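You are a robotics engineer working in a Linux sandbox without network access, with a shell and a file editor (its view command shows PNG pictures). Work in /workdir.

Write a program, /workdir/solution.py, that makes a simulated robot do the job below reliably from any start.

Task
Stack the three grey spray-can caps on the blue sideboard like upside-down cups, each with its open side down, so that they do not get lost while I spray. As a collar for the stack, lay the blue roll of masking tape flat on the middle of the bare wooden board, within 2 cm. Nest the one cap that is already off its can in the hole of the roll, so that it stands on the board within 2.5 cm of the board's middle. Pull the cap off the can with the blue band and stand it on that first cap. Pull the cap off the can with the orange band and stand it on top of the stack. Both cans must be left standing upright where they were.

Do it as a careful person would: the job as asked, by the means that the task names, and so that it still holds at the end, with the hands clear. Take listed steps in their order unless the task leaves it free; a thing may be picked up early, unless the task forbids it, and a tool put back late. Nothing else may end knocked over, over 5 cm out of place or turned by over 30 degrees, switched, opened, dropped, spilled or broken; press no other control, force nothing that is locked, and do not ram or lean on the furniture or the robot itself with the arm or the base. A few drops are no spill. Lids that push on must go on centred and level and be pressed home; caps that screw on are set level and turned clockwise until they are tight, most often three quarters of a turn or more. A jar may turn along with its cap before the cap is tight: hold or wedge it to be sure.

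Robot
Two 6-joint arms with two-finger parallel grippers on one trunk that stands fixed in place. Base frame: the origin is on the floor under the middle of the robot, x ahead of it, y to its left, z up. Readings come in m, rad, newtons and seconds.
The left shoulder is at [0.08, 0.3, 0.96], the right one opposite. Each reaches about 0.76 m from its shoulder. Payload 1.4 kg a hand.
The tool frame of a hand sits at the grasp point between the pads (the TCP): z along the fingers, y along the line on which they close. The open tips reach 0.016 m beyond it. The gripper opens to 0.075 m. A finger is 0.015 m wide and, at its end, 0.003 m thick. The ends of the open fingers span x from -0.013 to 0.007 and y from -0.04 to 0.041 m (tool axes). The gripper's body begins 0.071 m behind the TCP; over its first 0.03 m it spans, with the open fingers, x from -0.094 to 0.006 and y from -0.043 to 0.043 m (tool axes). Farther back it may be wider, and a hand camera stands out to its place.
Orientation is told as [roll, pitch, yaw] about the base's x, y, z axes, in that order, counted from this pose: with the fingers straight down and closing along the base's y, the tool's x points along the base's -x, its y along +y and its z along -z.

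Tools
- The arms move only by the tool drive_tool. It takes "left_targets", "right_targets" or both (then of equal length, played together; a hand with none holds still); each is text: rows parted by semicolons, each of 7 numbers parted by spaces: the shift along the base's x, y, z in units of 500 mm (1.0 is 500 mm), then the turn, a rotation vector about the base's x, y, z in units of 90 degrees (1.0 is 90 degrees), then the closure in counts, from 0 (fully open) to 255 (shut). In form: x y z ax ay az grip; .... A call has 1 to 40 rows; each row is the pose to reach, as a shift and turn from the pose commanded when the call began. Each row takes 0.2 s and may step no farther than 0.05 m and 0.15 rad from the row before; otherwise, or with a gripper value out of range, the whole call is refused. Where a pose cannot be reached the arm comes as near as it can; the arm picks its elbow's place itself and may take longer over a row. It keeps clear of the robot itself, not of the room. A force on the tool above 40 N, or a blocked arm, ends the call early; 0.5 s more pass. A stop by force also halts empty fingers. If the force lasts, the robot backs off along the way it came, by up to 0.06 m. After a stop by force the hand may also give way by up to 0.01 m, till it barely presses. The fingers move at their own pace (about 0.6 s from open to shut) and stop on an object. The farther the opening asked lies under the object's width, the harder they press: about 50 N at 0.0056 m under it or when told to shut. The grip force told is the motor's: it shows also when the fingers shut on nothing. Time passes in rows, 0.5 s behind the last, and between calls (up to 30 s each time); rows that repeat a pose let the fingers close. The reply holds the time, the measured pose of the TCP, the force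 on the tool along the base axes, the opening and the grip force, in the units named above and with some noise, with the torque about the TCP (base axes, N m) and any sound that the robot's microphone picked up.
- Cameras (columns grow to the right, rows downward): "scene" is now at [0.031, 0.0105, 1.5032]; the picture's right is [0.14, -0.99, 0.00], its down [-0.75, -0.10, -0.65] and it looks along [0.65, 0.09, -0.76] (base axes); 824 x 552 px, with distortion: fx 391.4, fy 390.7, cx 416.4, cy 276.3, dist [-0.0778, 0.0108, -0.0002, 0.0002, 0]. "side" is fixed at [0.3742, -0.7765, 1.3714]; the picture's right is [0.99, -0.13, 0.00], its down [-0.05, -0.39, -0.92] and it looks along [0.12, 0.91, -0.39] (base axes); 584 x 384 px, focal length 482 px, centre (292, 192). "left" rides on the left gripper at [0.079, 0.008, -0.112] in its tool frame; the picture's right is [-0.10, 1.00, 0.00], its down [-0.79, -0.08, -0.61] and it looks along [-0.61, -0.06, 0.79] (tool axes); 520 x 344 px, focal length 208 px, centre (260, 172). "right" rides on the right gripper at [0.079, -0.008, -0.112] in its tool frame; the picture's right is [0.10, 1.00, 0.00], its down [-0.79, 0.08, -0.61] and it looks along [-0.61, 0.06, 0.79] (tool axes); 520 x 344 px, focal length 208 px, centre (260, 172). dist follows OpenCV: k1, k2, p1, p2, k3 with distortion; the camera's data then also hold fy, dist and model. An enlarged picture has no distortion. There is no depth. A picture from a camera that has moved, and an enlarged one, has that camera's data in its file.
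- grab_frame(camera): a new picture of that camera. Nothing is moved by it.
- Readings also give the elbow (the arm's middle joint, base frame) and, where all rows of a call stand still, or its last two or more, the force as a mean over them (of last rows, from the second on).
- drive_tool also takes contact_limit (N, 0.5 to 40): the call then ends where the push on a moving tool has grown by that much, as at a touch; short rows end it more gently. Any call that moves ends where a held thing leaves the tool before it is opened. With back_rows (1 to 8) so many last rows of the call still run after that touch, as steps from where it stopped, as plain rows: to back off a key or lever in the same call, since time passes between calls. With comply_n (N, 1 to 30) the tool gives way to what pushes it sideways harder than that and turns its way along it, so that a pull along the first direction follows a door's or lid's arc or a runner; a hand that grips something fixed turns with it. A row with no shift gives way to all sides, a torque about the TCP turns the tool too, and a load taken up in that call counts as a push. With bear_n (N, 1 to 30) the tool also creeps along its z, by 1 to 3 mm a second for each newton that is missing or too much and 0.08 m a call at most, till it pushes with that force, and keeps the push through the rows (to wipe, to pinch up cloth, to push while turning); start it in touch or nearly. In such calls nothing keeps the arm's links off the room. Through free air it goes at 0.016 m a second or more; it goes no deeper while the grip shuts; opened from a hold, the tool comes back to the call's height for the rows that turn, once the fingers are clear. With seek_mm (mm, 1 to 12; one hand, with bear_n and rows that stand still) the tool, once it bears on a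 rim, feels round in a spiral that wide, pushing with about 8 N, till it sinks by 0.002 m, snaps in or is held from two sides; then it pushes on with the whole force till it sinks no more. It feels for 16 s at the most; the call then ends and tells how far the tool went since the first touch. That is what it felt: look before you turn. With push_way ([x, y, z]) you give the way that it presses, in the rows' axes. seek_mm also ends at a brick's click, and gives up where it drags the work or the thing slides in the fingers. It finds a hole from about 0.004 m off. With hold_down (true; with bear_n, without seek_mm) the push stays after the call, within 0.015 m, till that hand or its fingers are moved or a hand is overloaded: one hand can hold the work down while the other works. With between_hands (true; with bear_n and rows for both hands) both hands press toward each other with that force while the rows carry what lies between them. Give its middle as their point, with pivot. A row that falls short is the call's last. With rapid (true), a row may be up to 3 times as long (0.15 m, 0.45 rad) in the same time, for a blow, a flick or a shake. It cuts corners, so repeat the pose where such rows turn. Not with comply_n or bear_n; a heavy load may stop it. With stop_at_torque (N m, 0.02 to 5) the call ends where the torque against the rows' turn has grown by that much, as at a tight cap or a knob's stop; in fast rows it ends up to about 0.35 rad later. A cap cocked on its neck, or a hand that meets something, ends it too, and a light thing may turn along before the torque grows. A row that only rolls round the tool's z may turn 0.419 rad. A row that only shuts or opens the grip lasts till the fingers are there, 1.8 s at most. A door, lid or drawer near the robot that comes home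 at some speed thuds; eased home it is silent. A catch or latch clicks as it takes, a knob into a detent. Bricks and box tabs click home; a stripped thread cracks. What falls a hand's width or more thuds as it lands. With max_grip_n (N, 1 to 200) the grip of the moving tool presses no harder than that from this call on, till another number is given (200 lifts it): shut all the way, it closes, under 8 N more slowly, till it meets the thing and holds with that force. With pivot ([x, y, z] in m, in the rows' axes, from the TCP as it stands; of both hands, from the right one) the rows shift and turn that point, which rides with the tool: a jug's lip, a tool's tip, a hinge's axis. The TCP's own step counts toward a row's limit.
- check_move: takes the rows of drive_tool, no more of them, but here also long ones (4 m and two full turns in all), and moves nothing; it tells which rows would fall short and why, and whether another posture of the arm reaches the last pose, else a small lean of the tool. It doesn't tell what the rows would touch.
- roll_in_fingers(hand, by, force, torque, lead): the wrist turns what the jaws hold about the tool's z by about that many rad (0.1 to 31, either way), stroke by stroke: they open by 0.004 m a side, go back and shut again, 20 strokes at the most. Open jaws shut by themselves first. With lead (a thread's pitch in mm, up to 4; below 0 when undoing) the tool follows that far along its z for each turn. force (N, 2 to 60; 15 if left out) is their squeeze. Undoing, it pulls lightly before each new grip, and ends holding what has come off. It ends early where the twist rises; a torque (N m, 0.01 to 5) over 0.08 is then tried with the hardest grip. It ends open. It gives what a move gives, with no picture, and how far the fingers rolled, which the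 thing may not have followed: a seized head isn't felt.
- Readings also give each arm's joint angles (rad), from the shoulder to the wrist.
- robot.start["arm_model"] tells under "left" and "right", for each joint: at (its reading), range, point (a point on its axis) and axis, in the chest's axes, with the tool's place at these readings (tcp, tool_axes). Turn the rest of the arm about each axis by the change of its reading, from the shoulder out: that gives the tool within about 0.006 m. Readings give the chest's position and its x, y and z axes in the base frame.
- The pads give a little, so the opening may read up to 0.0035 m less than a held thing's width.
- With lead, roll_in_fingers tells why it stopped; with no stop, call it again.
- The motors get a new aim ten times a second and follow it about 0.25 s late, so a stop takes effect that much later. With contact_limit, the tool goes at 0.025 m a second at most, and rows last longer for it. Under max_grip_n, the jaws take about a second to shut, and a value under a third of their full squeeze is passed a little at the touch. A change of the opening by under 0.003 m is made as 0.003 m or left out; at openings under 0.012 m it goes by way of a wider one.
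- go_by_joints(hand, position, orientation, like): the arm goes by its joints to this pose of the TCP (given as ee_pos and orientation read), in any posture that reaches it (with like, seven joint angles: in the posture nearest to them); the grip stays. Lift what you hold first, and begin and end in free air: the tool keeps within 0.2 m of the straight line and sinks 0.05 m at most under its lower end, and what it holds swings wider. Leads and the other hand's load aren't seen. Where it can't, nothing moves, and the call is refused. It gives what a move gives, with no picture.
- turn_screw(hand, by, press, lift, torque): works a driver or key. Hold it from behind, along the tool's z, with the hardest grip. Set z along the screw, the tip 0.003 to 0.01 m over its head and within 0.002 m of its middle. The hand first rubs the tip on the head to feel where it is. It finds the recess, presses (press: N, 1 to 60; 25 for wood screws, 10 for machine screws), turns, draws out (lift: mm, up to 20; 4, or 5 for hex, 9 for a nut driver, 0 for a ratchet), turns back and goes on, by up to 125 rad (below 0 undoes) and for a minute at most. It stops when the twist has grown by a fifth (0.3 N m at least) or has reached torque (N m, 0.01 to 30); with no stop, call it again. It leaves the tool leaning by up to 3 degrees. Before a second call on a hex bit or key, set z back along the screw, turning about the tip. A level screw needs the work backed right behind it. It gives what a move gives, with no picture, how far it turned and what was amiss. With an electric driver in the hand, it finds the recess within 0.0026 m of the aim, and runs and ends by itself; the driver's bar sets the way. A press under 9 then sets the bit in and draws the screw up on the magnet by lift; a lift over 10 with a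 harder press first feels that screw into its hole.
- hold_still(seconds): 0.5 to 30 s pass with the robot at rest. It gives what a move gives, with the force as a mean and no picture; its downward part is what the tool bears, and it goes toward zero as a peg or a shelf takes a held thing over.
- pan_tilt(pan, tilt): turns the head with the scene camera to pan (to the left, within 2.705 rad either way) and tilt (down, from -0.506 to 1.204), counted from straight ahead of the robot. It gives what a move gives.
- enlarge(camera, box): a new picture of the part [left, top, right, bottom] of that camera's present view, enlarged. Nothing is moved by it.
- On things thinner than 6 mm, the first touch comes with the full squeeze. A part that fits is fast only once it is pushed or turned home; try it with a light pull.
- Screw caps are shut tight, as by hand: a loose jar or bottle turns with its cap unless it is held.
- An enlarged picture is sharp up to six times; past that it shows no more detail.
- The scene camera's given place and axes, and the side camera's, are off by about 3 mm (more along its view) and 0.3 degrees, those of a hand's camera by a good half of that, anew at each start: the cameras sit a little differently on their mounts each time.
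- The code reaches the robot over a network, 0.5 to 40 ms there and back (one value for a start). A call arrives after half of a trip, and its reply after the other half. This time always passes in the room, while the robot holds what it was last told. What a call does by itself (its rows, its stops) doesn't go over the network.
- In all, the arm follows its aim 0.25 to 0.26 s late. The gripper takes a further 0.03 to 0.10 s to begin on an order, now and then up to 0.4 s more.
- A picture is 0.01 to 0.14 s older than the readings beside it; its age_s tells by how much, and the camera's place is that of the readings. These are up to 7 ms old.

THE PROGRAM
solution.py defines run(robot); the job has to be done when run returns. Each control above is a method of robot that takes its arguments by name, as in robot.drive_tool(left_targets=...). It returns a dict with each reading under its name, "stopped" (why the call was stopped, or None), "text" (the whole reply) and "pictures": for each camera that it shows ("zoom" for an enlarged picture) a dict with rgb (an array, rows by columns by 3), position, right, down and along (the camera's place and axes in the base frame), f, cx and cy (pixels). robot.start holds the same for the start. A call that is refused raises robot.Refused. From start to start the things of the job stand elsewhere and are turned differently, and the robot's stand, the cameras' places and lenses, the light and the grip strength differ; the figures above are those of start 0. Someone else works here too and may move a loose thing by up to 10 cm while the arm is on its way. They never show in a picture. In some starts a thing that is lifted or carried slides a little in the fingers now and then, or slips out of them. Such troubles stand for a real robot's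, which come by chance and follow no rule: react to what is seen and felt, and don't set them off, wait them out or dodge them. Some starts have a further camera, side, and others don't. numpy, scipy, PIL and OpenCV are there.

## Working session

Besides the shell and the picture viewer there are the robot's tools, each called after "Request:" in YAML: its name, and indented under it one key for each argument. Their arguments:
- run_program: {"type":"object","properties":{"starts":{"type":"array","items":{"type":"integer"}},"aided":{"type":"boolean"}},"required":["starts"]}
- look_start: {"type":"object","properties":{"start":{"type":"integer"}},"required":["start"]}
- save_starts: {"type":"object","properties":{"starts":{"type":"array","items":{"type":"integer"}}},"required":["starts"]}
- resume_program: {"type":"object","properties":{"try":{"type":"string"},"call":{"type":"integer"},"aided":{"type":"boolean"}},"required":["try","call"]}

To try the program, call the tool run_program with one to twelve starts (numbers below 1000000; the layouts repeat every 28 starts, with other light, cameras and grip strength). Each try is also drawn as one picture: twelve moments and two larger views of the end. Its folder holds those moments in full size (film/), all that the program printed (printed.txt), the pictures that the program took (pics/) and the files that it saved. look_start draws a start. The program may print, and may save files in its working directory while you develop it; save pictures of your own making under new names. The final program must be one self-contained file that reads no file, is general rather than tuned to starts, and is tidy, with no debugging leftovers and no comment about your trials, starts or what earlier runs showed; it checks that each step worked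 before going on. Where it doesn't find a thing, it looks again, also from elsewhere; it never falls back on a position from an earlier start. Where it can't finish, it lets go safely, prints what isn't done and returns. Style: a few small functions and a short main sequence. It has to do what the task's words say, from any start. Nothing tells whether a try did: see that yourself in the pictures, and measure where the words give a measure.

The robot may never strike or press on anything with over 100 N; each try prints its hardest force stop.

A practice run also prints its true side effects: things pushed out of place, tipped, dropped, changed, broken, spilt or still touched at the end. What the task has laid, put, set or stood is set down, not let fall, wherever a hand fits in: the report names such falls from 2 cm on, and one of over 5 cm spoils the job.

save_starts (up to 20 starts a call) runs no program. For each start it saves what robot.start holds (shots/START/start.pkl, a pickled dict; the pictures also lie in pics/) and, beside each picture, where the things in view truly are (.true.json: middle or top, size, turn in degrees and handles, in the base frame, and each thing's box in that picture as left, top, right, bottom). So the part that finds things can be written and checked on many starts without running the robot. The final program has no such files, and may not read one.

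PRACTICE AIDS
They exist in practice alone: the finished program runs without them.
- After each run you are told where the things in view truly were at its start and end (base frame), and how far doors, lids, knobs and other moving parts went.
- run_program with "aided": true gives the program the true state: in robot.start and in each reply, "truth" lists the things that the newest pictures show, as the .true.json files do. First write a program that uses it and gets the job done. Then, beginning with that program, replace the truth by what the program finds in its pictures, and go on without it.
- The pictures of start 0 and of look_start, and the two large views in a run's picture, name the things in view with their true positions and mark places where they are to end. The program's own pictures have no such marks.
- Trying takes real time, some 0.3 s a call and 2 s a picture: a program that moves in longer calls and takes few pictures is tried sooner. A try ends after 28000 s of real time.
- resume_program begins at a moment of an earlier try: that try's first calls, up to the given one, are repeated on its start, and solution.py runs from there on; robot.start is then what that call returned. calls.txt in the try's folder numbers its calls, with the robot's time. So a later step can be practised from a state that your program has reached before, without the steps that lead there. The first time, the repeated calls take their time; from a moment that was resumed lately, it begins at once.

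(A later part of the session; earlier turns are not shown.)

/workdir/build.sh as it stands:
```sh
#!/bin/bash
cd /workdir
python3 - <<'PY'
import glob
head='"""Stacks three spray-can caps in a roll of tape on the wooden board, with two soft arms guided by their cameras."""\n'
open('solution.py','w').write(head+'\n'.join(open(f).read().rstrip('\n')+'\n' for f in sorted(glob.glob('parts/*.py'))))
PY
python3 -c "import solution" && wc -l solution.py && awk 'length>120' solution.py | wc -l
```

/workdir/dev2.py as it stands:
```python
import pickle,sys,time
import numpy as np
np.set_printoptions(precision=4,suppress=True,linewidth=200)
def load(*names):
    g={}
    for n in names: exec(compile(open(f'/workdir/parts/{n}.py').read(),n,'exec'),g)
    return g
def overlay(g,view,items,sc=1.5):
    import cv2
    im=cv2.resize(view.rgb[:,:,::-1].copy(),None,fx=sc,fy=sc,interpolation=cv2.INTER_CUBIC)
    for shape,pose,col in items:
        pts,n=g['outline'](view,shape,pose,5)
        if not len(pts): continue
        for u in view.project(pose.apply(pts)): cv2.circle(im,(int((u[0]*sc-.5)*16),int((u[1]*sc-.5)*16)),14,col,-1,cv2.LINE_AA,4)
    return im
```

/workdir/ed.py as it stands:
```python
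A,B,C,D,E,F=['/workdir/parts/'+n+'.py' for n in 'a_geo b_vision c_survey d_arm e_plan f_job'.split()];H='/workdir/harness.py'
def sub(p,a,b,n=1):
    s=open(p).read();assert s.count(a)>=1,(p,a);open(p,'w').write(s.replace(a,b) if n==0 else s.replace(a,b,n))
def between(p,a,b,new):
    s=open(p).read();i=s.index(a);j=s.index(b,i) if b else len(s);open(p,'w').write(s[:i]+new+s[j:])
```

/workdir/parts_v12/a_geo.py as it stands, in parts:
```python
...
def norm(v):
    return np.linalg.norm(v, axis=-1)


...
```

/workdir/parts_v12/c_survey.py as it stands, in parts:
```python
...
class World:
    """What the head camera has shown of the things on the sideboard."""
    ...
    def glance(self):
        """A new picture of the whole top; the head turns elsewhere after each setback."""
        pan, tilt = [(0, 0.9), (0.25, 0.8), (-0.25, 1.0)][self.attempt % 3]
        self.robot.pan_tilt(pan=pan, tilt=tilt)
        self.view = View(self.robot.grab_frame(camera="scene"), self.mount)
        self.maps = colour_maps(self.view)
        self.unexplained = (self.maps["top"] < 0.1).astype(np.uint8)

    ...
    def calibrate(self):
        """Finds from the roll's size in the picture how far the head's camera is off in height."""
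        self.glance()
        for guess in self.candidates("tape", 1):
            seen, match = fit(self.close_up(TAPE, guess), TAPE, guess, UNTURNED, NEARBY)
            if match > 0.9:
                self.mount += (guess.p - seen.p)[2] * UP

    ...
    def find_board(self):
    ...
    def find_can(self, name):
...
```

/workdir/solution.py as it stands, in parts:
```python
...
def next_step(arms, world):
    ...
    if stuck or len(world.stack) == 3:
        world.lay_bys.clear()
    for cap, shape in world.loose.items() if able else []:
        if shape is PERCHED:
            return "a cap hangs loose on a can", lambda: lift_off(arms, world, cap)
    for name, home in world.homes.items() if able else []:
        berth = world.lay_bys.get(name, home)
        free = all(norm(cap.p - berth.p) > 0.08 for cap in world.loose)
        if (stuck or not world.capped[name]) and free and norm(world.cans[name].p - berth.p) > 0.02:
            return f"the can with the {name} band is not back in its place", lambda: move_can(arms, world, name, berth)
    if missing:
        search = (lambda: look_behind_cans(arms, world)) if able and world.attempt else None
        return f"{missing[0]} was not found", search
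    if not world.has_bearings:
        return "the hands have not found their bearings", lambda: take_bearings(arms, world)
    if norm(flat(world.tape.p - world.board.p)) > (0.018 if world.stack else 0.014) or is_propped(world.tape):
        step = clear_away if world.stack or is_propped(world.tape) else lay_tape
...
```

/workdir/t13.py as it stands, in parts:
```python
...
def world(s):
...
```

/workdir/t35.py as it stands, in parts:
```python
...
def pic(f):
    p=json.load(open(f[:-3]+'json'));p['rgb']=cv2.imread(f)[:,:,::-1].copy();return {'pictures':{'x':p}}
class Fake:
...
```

View /tmp/ends.png

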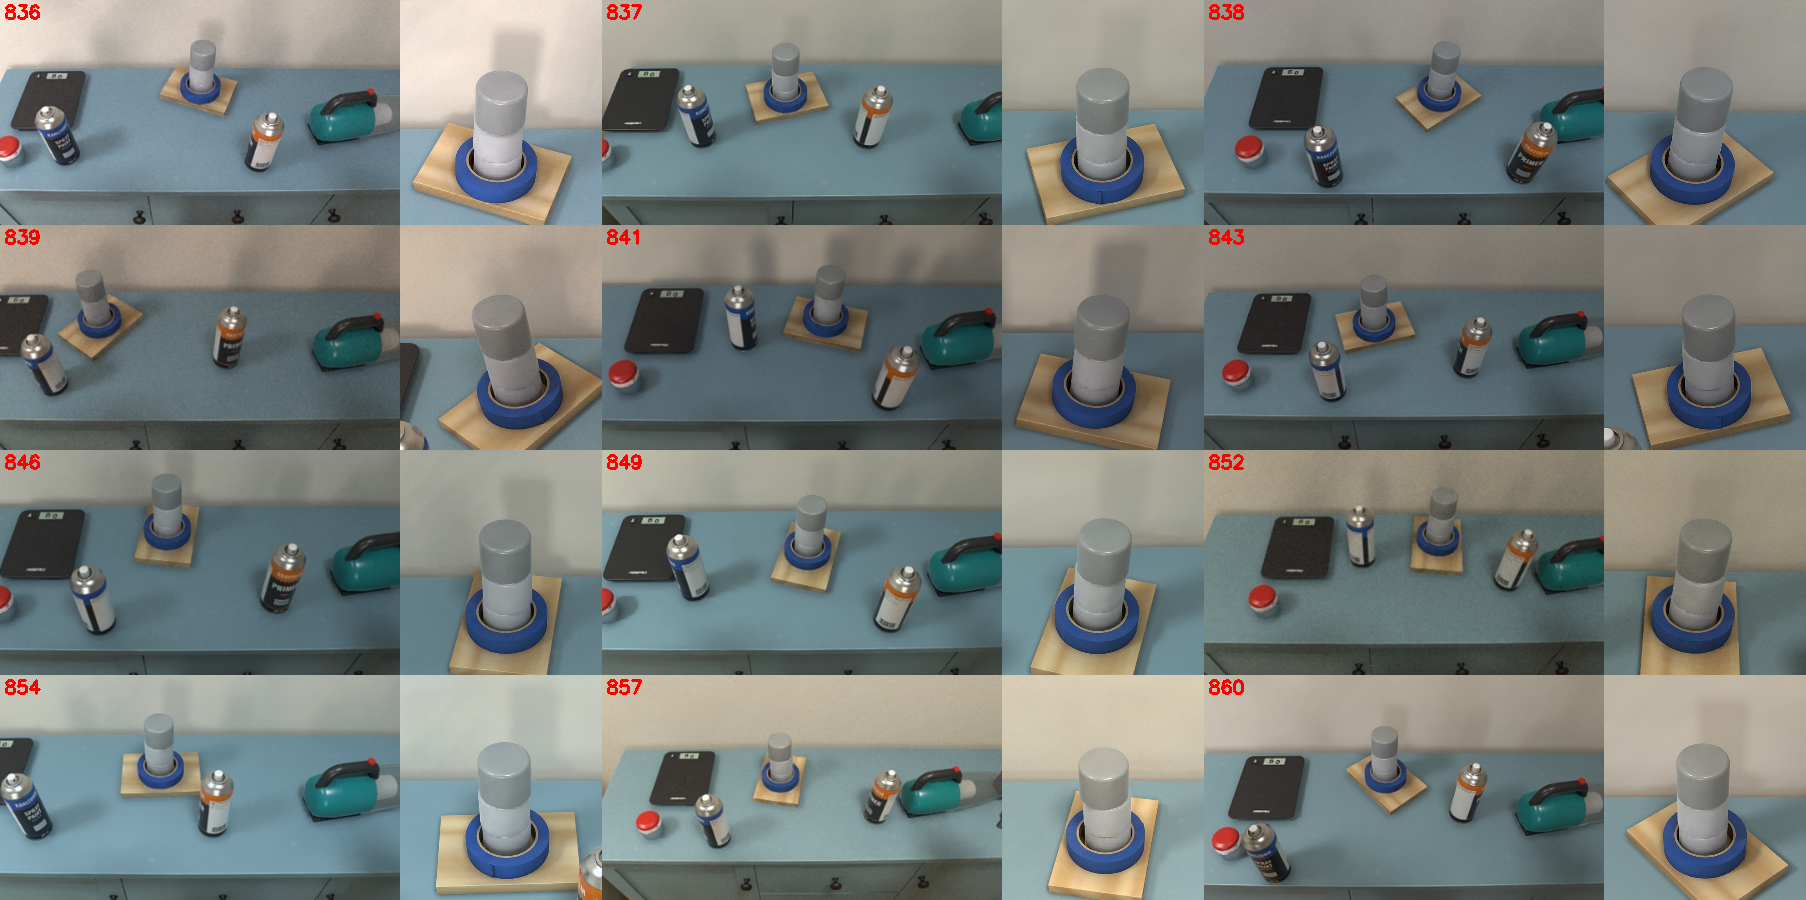

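View /workdir/runs/075_start854/film.png

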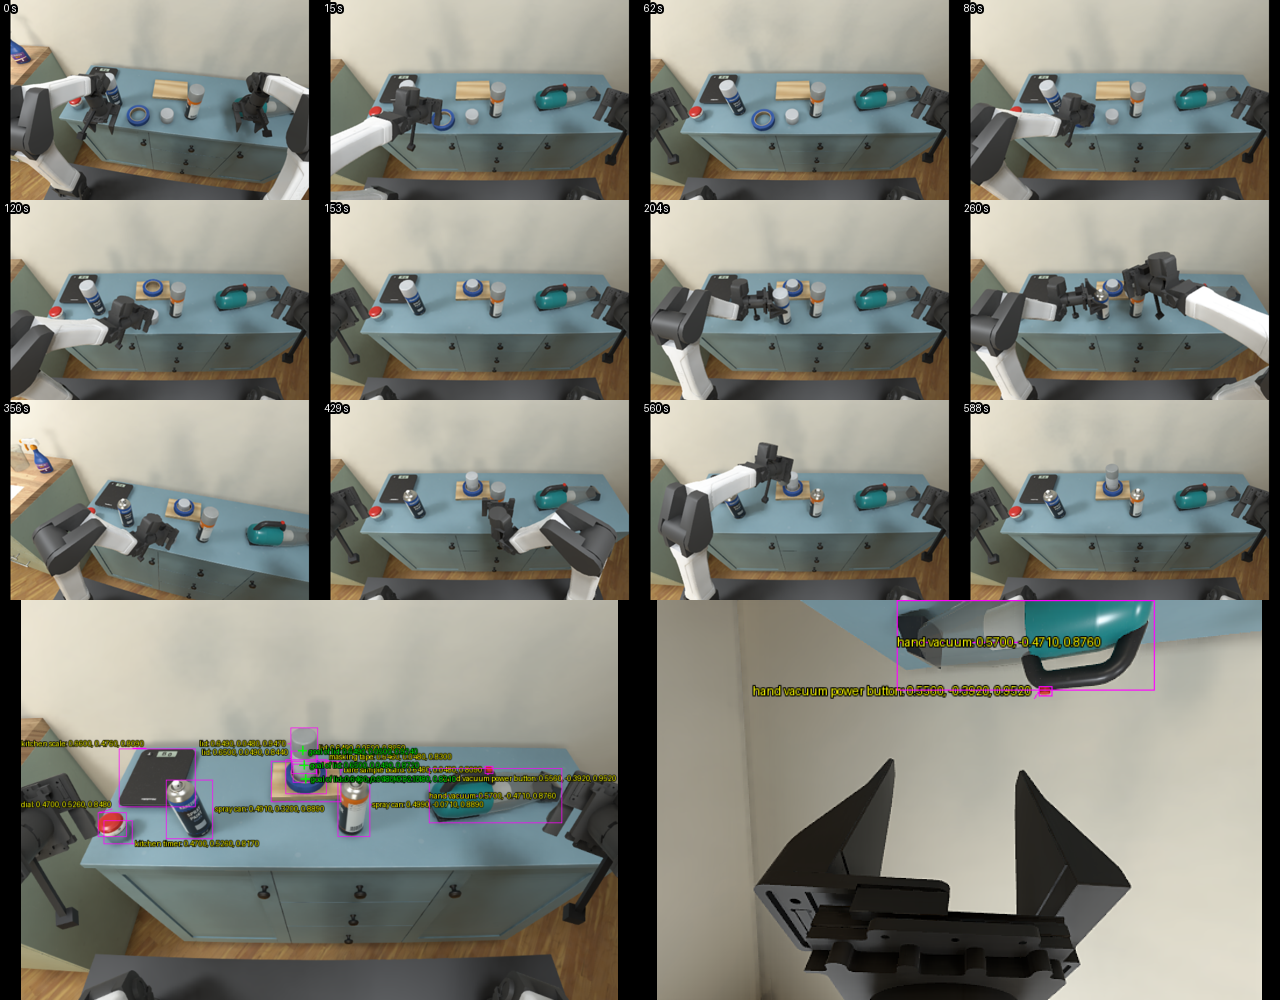

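```bash
cd /workdir && for s in 854 843 838; do echo == $s; awk '{print $1,$2,$4}' runs/075_start$s/calls.txt | awk '{k=$3; if(k!=p){if(p!="")printf "%s x%d [#%s %ss]; ", p,n,a,t; n=0;a=$1;t=$2} n++;p=k} END{print p,n}' | sed 's/drive_tool/d/g; s/grab_frame/g/g; s/enlarge/z/g; s/pan_tilt/\nPAN/g' | cut -c1-900 | tail -n 6; done
```

```text
== 854
PAN x1 [#41 66.1s]; g x1 [#42 66.2s]; z x6 [#43 67.0s]; d x1 [#49 74.9s]; g x1 [#50 74.9s]; d x3 [#51 76.2s]; g x1 [#54 77.8s]; d x1 [#55 78.6s]; g x1 [#56 78.6s]; d x3 [#57 79.8s]; g x1 [#60 81.3s]; d x1 [#61 83.5s]; g x1 [#62 83.5s]; d x2 [#63 84.7s]; g x1 [#65 85.7s]; d x1 [#66 90.0s]; g x2 [#67 90.0s]; d x2 [#69 91.5s]; g x2 [#71 92.3s]; d x12 [#73 93.1s]; 
PAN x1 [#85 110.5s]; g x1 [#86 110.5s]; z x6 [#87 111.3s]; d x1 [#93 119.6s]; g x1 [#94 119.7s]; d x1 [#95 121.1s]; g x1 [#96 121.1s]; d x1 [#97 122.3s]; g x1 [#98 122.3s]; d x2 [#99 123.2s]; g x1 [#101 123.9s]; d x1 [#102 125.7s]; g x1 [#103 125.7s]; d x2 [#104 126.9s]; g x1 [#106 127.7s]; d x1 [#107 131.0s]; g x2 [#108 131.1s]; d x1 [#110 133.2s]; g x2 [#111 133.2s]; d x2 [#113 134.3s]; g x2 [#115 135.0s]; d x13 [#117 135.9s]; 
PAN x1 [#130 154.0s]; g x1 [#131 154.0s]; z x5 [#132 154.8s]; d x1 [#137 164.8s]; g x1 [#138 164.8s]; d x2 [#139 166.3s]; g x1 [#141 167.0s]; d x4 [#142 167.9s]; g x2 [#146 170.2s]; d x41 [#148 171.8s]; g x1 [#189 218.2s]; d x2 [#190 219.7s]; g x1 [#192 220.4s]; d x4 [#193 221.3s]; g x1 [#197 223.5s]; d x2 [#198 225.0s]; g x1 [#200 225.7s]; d x4 [#201 226.6s]; g x1 [#205 228.9s]; d x13 [#206 230.5s]; g x1 [#219 244.6s]; d x39 [#220 248.6s]; g x1 [#259 312.9s]; d x19 [#260 313.8s]; 
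PAN x1 [#279 337.9s]; g x1 [#280 337.9s]; z x7 [#281 339.4s]; d x1 [#288 353.4s]; g x1 [#289 353.4s]; d x4 [#290 354.9s]; g x1 [#294 357.3s]; d x4 [#295 358.5s]; g x1 [#299 360.7s]; d x7 [#300 361.6s]; g x1 [#307 366.0s]; d x1 [#308 368.0s]; g x1 [#309 368.0s]; d x2 [#310 369.3s]; g x1 [#312 370.0s]; d x1 [#313 374.7s]; g x2 [#314 374.7s]; d x1 [#316 376.9s]; g x2 [#317 376.9s]; d x12 [#319 377.9s]; g x2 [#331 386.3s]; d x7 [#333 387.3s]; g x2 [#340 391.7s]; d x8 [#342 392.7s]; 
PAN x1 [#350 407.6s]; g x1 [#351 407.6s]; z x5 [#352 409.1s]; d x1 [#357 426.9s]; g x1 [#358 427.0s]; d x4 [#359 428.5s]; g x1 [#363 431.2s]; d x1 [#364 432.2s]; g x1 [#365 432.2s]; d x39 [#366 433.7s]; g x1 [#405 478.0s]; d x7 [#406 479.5s]; g x1 [#413 484.0s]; d x12 [#414 484.9s]; g x1 [#426 493.2s]; d x4 [#427 494.5s]; g x1 [#431 496.7s]; d x12 [#432 498.4s]; g x1 [#444 510.1s]; d x36 [#445 515.4s]; g x2 [#481 559.6s]; d x3 [#483 561.8s]; g x2 [#486 563.4s]; d x10 [#488 564.4s]; g x2 [#498 571.3s]; d x7 [#500 572.3s]; 
PAN x1 [#507 585.5s]; g x1 [#508 585.5s]; z 5
== 843
PAN x1 [#39 62.6s]; g x1 [#40 62.6s]; z x6 [#41 63.4s]; d x1 [#47 72.7s]; g x1 [#48 72.7s]; d x9 [#49 74.0s]; g x1 [#58 79.7s]; d x3 [#59 80.9s]; g x1 [#62 82.4s]; d x1 [#63 83.2s]; g x1 [#64 83.2s]; d x1 [#65 85.1s]; g x1 [#66 85.1s]; d x2 [#67 86.3s]; g x1 [#69 87.4s]; d x1 [#70 91.3s]; g x2 [#71 91.3s]; d x1 [#73 92.7s]; g x2 [#74 92.8s]; d x12 [#76 93.6s]; 
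PAN x1 [#88 111.1s]; g x1 [#89 111.1s]; z x6 [#90 111.9s]; d x1 [#96 118.8s]; g x1 [#97 118.8s]; d x9 [#98 120.2s]; g x1 [#107 126.0s]; d x3 [#108 126.7s]; g x1 [#111 128.2s]; d x3 [#112 129.3s]; g x1 [#115 130.8s]; d x4 [#116 131.6s]; g x1 [#120 133.8s]; d x1 [#121 135.2s]; g x1 [#122 135.2s]; d x2 [#123 136.9s]; g x1 [#125 137.6s]; d x1 [#126 141.9s]; g x2 [#127 142.0s]; d x1 [#129 144.1s]; g x2 [#130 144.1s]; d x12 [#132 145.3s]; g x2 [#144 153.1s]; d x17 [#146 154.0s]; 
PAN x1 [#163 175.0s]; g x1 [#164 175.0s]; z x5 [#165 175.8s]; d x1 [#170 186.2s]; g x1 [#171 186.2s]; d x2 [#172 187.9s]; g x1 [#174 188.6s]; d x34 [#175 190.0s]; g x1 [#209 228.2s]; d x10 [#210 229.5s]; g x1 [#220 236.1s]; d x11 [#221 236.9s]; g x1 [#232 244.1s]; d x1 [#233 245.0s]; g x1 [#234 245.0s]; d x2 [#235 246.3s]; g x1 [#237 247.0s]; d x3 [#238 248.2s]; g x1 [#241 249.8s]; d x11 [#242 251.4s]; g x1 [#253 260.6s]; d x37 [#254 267.2s]; g x2 [#291 315.3s]; d x3 [#293 317.6s]; g x2 [#296 319.1s]; d x4 [#298 320.2s]; g x2 [#302 322.4s]; d x6 [#304 323.4s]; 
PAN x1 [#310 337.3s]; g x1 [#311 337.3s]; z x5 [#312 338.7s]; d x1 [#317 356.9s]; g x1 [#318 356.9s]; d x5 [#319 358.2s]; g x1 [#324 361.2s]; d x46 [#325 362.8s]; 
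PAN x1 [#371 417.8s]; g x1 [#372 417.8s]; z x5 [#373 419.2s]; d x1 [#378 438.5s]; g x1 [#379 438.5s]; d x2 [#380 439.8s]; g x1 [#382 440.5s]; d x2 [#383 441.3s]; g x1 [#385 442.0s]; d x38 [#386 443.4s]; g x1 [#424 485.9s]; d x2 [#425 487.5s]; g x1 [#427 488.2s]; d x1 [#428 489.8s]; g x1 [#429 489.8s]; d x14 [#430 491.4s]; g x1 [#444 507.8s]; d x39 [#445 514.3s]; g x2 [#484 562.5s]; d x2 [#486 564.8s]; g x2 [#488 565.5s]; d x2 [#490 566.3s]; g x2 [#492 567.0s]; d x7 [#494 568.0s]; 
PAN x1 [#501 582.1s]; g x1 [#502 582.1s]; z 5
== 838
PAN x1 [#171 177.5s]; g x1 [#172 177.5s]; z x5 [#173 178.4s]; d x1 [#178 188.7s]; g x1 [#179 188.7s]; d x2 [#180 190.1s]; g x1 [#182 190.9s]; d x40 [#183 192.3s]; 
PAN x1 [#223 240.2s]; g x1 [#224 240.3s]; z x5 [#225 241.1s]; d x1 [#230 251.7s]; g x1 [#231 251.8s]; d x2 [#232 253.2s]; g x1 [#234 254.2s]; d x4 [#235 255.2s]; g x1 [#239 257.5s]; d x35 [#240 258.9s]; g x1 [#275 300.2s]; d x2 [#276 301.6s]; g x1 [#278 302.4s]; d x5 [#279 303.7s]; g x1 [#284 306.7s]; d x11 [#285 308.4s]; g x1 [#296 318.1s]; d x37 [#297 324.4s]; g x2 [#334 373.7s]; d x2 [#336 375.9s]; g x2 [#338 376.7s]; d x1 [#340 377.7s]; g x2 [#341 377.7s]; d x7 [#343 378.8s]; 
PAN x1 [#350 393.1s]; g x1 [#351 393.1s]; z x5 [#352 394.6s]; d x1 [#357 412.4s]; g x1 [#358 412.5s]; d x2 [#359 414.4s]; g x1 [#361 415.2s]; d x3 [#362 416.0s]; g x1 [#365 417.6s]; d x36 [#366 419.1s]; 
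PAN x1 [#402 465.2s]; g x1 [#403 465.3s]; z x5 [#404 466.7s]; d x1 [#409 483.2s]; g x1 [#410 483.2s]; d x2 [#411 484.8s]; g x1 [#413 485.6s]; d x37 [#414 487.1s]; g x1 [#451 528.4s]; d x2 [#452 529.8s]; g x1 [#454 530.6s]; d x10 [#455 531.6s]; g x1 [#465 538.5s]; d x2 [#466 539.9s]; g x1 [#468 540.6s]; d x13 [#469 542.3s]; g x1 [#482 555.3s]; d x37 [#483 561.6s]; g x1 [#520 612.7s]; d x19 [#521 613.7s]; 
PAN x1 [#540 638.1s]; g x1 [#541 638.1s]; z x8 [#542 639.0s]; d x1 [#550 652.7s]; g x1 [#551 652.7s]; d x6 [#552 654.3s]; g x1 [#558 658.1s]; d x5 [#559 658.9s]; g x1 [#564 662.0s]; d x2 [#565 663.2s]; g x1 [#567 664.0s]; d x1 [#568 665.8s]; g x1 [#569 665.9s]; d x2 [#570 667.2s]; g x1 [#572 668.0s]; d x1 [#573 672.4s]; g x2 [#574 672.4s]; d x2 [#576 674.6s]; g x2 [#578 675.4s]; d x7 [#580 676.4s]; g x2 [#587 681.1s]; d x10 [#589 682.1s]; 
PAN x1 [#599 698.3s]; g x1 [#600 698.4s]; z 5
```

```bash
cd /workdir && cat > t62.py <<'E'
"""offline: how far the head camera finds each can from its first place, in the last survey"""
from t35 import *
def job(d):
    z=sorted(glob.glob(d+'/pics/*.png'),key=lambda f:int(f.split('/')[-1].split('_')[0]));r=Fake();w=World(r)
    idx=[i for i,f in enumerate(z) if 'scene' in f and '/000_' not in f];P=[]
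    for k,i in enumerate(idx):
        if k not in(0,4,len(idx)-1): continue
        r.scene=pic(z[i]);r.zooms=[]
        for h in z[i+1:]:
            if 'zoom' not in h:break
            r.zooms.append(pic(h))
        if k==0: w.calibrate();continue
        w.glance();w.find_board();w.find_can('orange');w.find_can('blue');P.append(dict(w.cans))
    return d[5:],[((P[1][k].p-P[0][k].p)[:2]*1e3).round(1).tolist() for k in('blue','orange')]
if __name__=='__main__':
    with Pool(2,maxtasksperchild=1) as p: O=p.map(job,sorted(sum([glob.glob('runs/%s*'%r) for r in sys.argv[1:]],[])),1)
    for o in O:print(o[0],o[1],np.round(norm(np.array(o[1])),1))
E
time python3 t62.py 075 072 069
```

```text
multiprocessing.pool.RemoteTraceback: 
"""
Traceback (most recent call last):
  File "/workdir/t62.py", line 14, in job
    return d[5:],[((P[1][k].p-P[0][k].p)[:2]*1e3).round(1).tolist() for k in('blue','orange')]
                              ~~~~^^^
KeyError: 'blue'
"""

The above exception was the direct cause of the following exception:

Traceback (most recent call last):
  File "/workdir/t62.py", line 16, in <module>
    with Pool(2,maxtasksperchild=1) as p: O=p.map(job,sorted(sum([glob.glob('runs/%s*'%r) for r in sys.argv[1:]],[])),1)
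                                            ~~~~~^^^^^^^^^^^^^^^^^^^^^^^^^^^^^^^^^^^^^^^^^^^^^^^^^^^^^^^^^^^^^^^^^^^^^^^
KeyError: 'blue'

real	1m23.397s
user	2m33.178s
sys	0m8.425s
```

```bash
cd /workdir && sed -i "s/w.glance();w.find_board();w.find_can('orange');w.find_can('blue');P.append(dict(w.cans))/w.survey();P.append(dict(w.cans))\n        if w.lost: print(d,z[i],w.lost,flush=True)/; s/.round(1).tolist() for k in('blue','orange')\]/.round(1).tolist() if k in P[0] and k in P[-1] else [np.nan]*2 for k in('blue','orange')]/; s/P\[1\]\[k\]/P[-1][k]/" t62.py && time python3 t62.py 075 072 069
```

```text
069_start700 [[-0.9, 11.0], [0.3, 0.2]] [11.   0.4]
069_start702 [[5.1, 0.3], [5.4, 4.9]] [5.1 7.3]
069_start705 [[4.3, 1.8], [38.4, 113.2]] [  4.7 119.5]
069_start708 [[2.1, -0.9], [4.0, 0.7]] [2.3 4.1]
069_start710 [[1.6, -1.7], [-33.4, 164.7]] [  2.3 168.1]
069_start713 [[4.5, -5.1], [5.2, 0.2]] [6.8 5.2]
069_start716 [[5.9, -0.4], [3.2, -4.8]] [5.9 5.8]
069_start719 [[2.2, 2.3], [4.1, -0.8]] [3.2 4.2]
069_start720 [[4.4, 1.2], [2.2, 2.3]] [4.6 3.2]
069_start721 [[1.1, 2.4], [5.2, 0.2]] [2.6 5.2]
069_start722 [[4.1, -0.0], [0.3, -3.4]] [4.1 3.4]
069_start723 [[2.9, 2.7], [4.1, -1.4]] [4.  4.3]
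072_start813 [[-4.0, 9.0], [3.0, 1.6]] [9.8 3.4]
072_start815 [[3.4, -0.7], [3.2, -0.4]] [3.5 3.2]
072_start816 [[4.4, -4.9], [3.3, -4.1]] [6.6 5.3]
072_start818 [[-0.1, 7.9], [1.0, 2.0]] [7.9 2.2]
072_start819 [[5.0, 5.3], [4.0, 1.5]] [7.3 4.3]
072_start821 [[-0.8, -2.1], [5.9, 3.7]] [2.2 7. ]
072_start823 [[2.5, -1.5], [3.7, -2.7]] [2.9 4.6]
072_start824 [[4.1, 0.8], [5.3, -0.3]] [4.2 5.3]
072_start826 [[0.6, 3.7], [4.5, 1.1]] [3.7 4.6]
072_start827 [[5.9, -1.8], [1.7, -0.1]] [6.2 1.7]
072_start829 [[2.6, -1.4], [6.0, 4.9]] [3.  7.7]
072_start830 [[-1.3, -6.5], [0.6, -5.2]] [6.6 5.2]
075_start836 [[4.3, 0.0], [2.3, -7.2]] [4.3 7.6]
075_start837 [[2.7, 0.6], [4.5, 3.0]] [2.8 5.4]
075_start838 [[5.6, -4.8], [-0.2, -6.2]] [7.4 6.2]
075_start839 [[3.1, 1.2], [2.0, -0.4]] [3.3 2. ]
075_start841 [[6.1, -1.6], [4.9, 4.5]] [6.3 6.7]
075_start843 [[2.0, -2.8], [4.6, 5.4]] [3.4 7.1]
075_start846 [[2.7, 1.8], [3.8, -0.9]] [3.2 3.9]
075_start849 [[1.9, 0.2], [1.6, 3.3]] [1.9 3.7]
075_start852 [[4.6, -1.5], [3.7, -0.4]] [4.8 3.7]
075_start854 [[-17.3, -3.0], [4.4, 0.1]] [17.6  4.4]
075_start857 [[4.7, 2.1], [3.7, 1.1]] [5.1 3.9]
075_start860 [[1.3, 0.5], [3.3, 1.3]] [1.4 3.5]
real	2m16.689s
user	4m13.752s
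sys	0m12.509s
```

```bash
cd /workdir && sed 's/not in(0,4,len/not in(0,1,len/' t62.py > t63.py && python3 t63.py 069_start705 069_start710 && python3 - <<'E'
from ed import *
sub(F,"norm(world.cans[name].p - berth.p) > 0.02:","norm(world.cans[name].p - berth.p) > 0.014:")
E
./build.sh && diff solution.py good_075.py
```

```text
069_start705 [[4.3, 1.8], [0.2, -3.9]] [4.7 3.9]
069_start710 [[1.6, -1.7], [4.6, 2.3]] [2.3 5.1]
1593 solution.py
0
1533c1533
<         if (stuck or not world.capped[name]) and free and norm(world.cans[name].p - berth.p) > 0.014:
---
>         if (stuck or not world.capped[name]) and free and norm(world.cans[name].p - berth.p) > 0.02:
```

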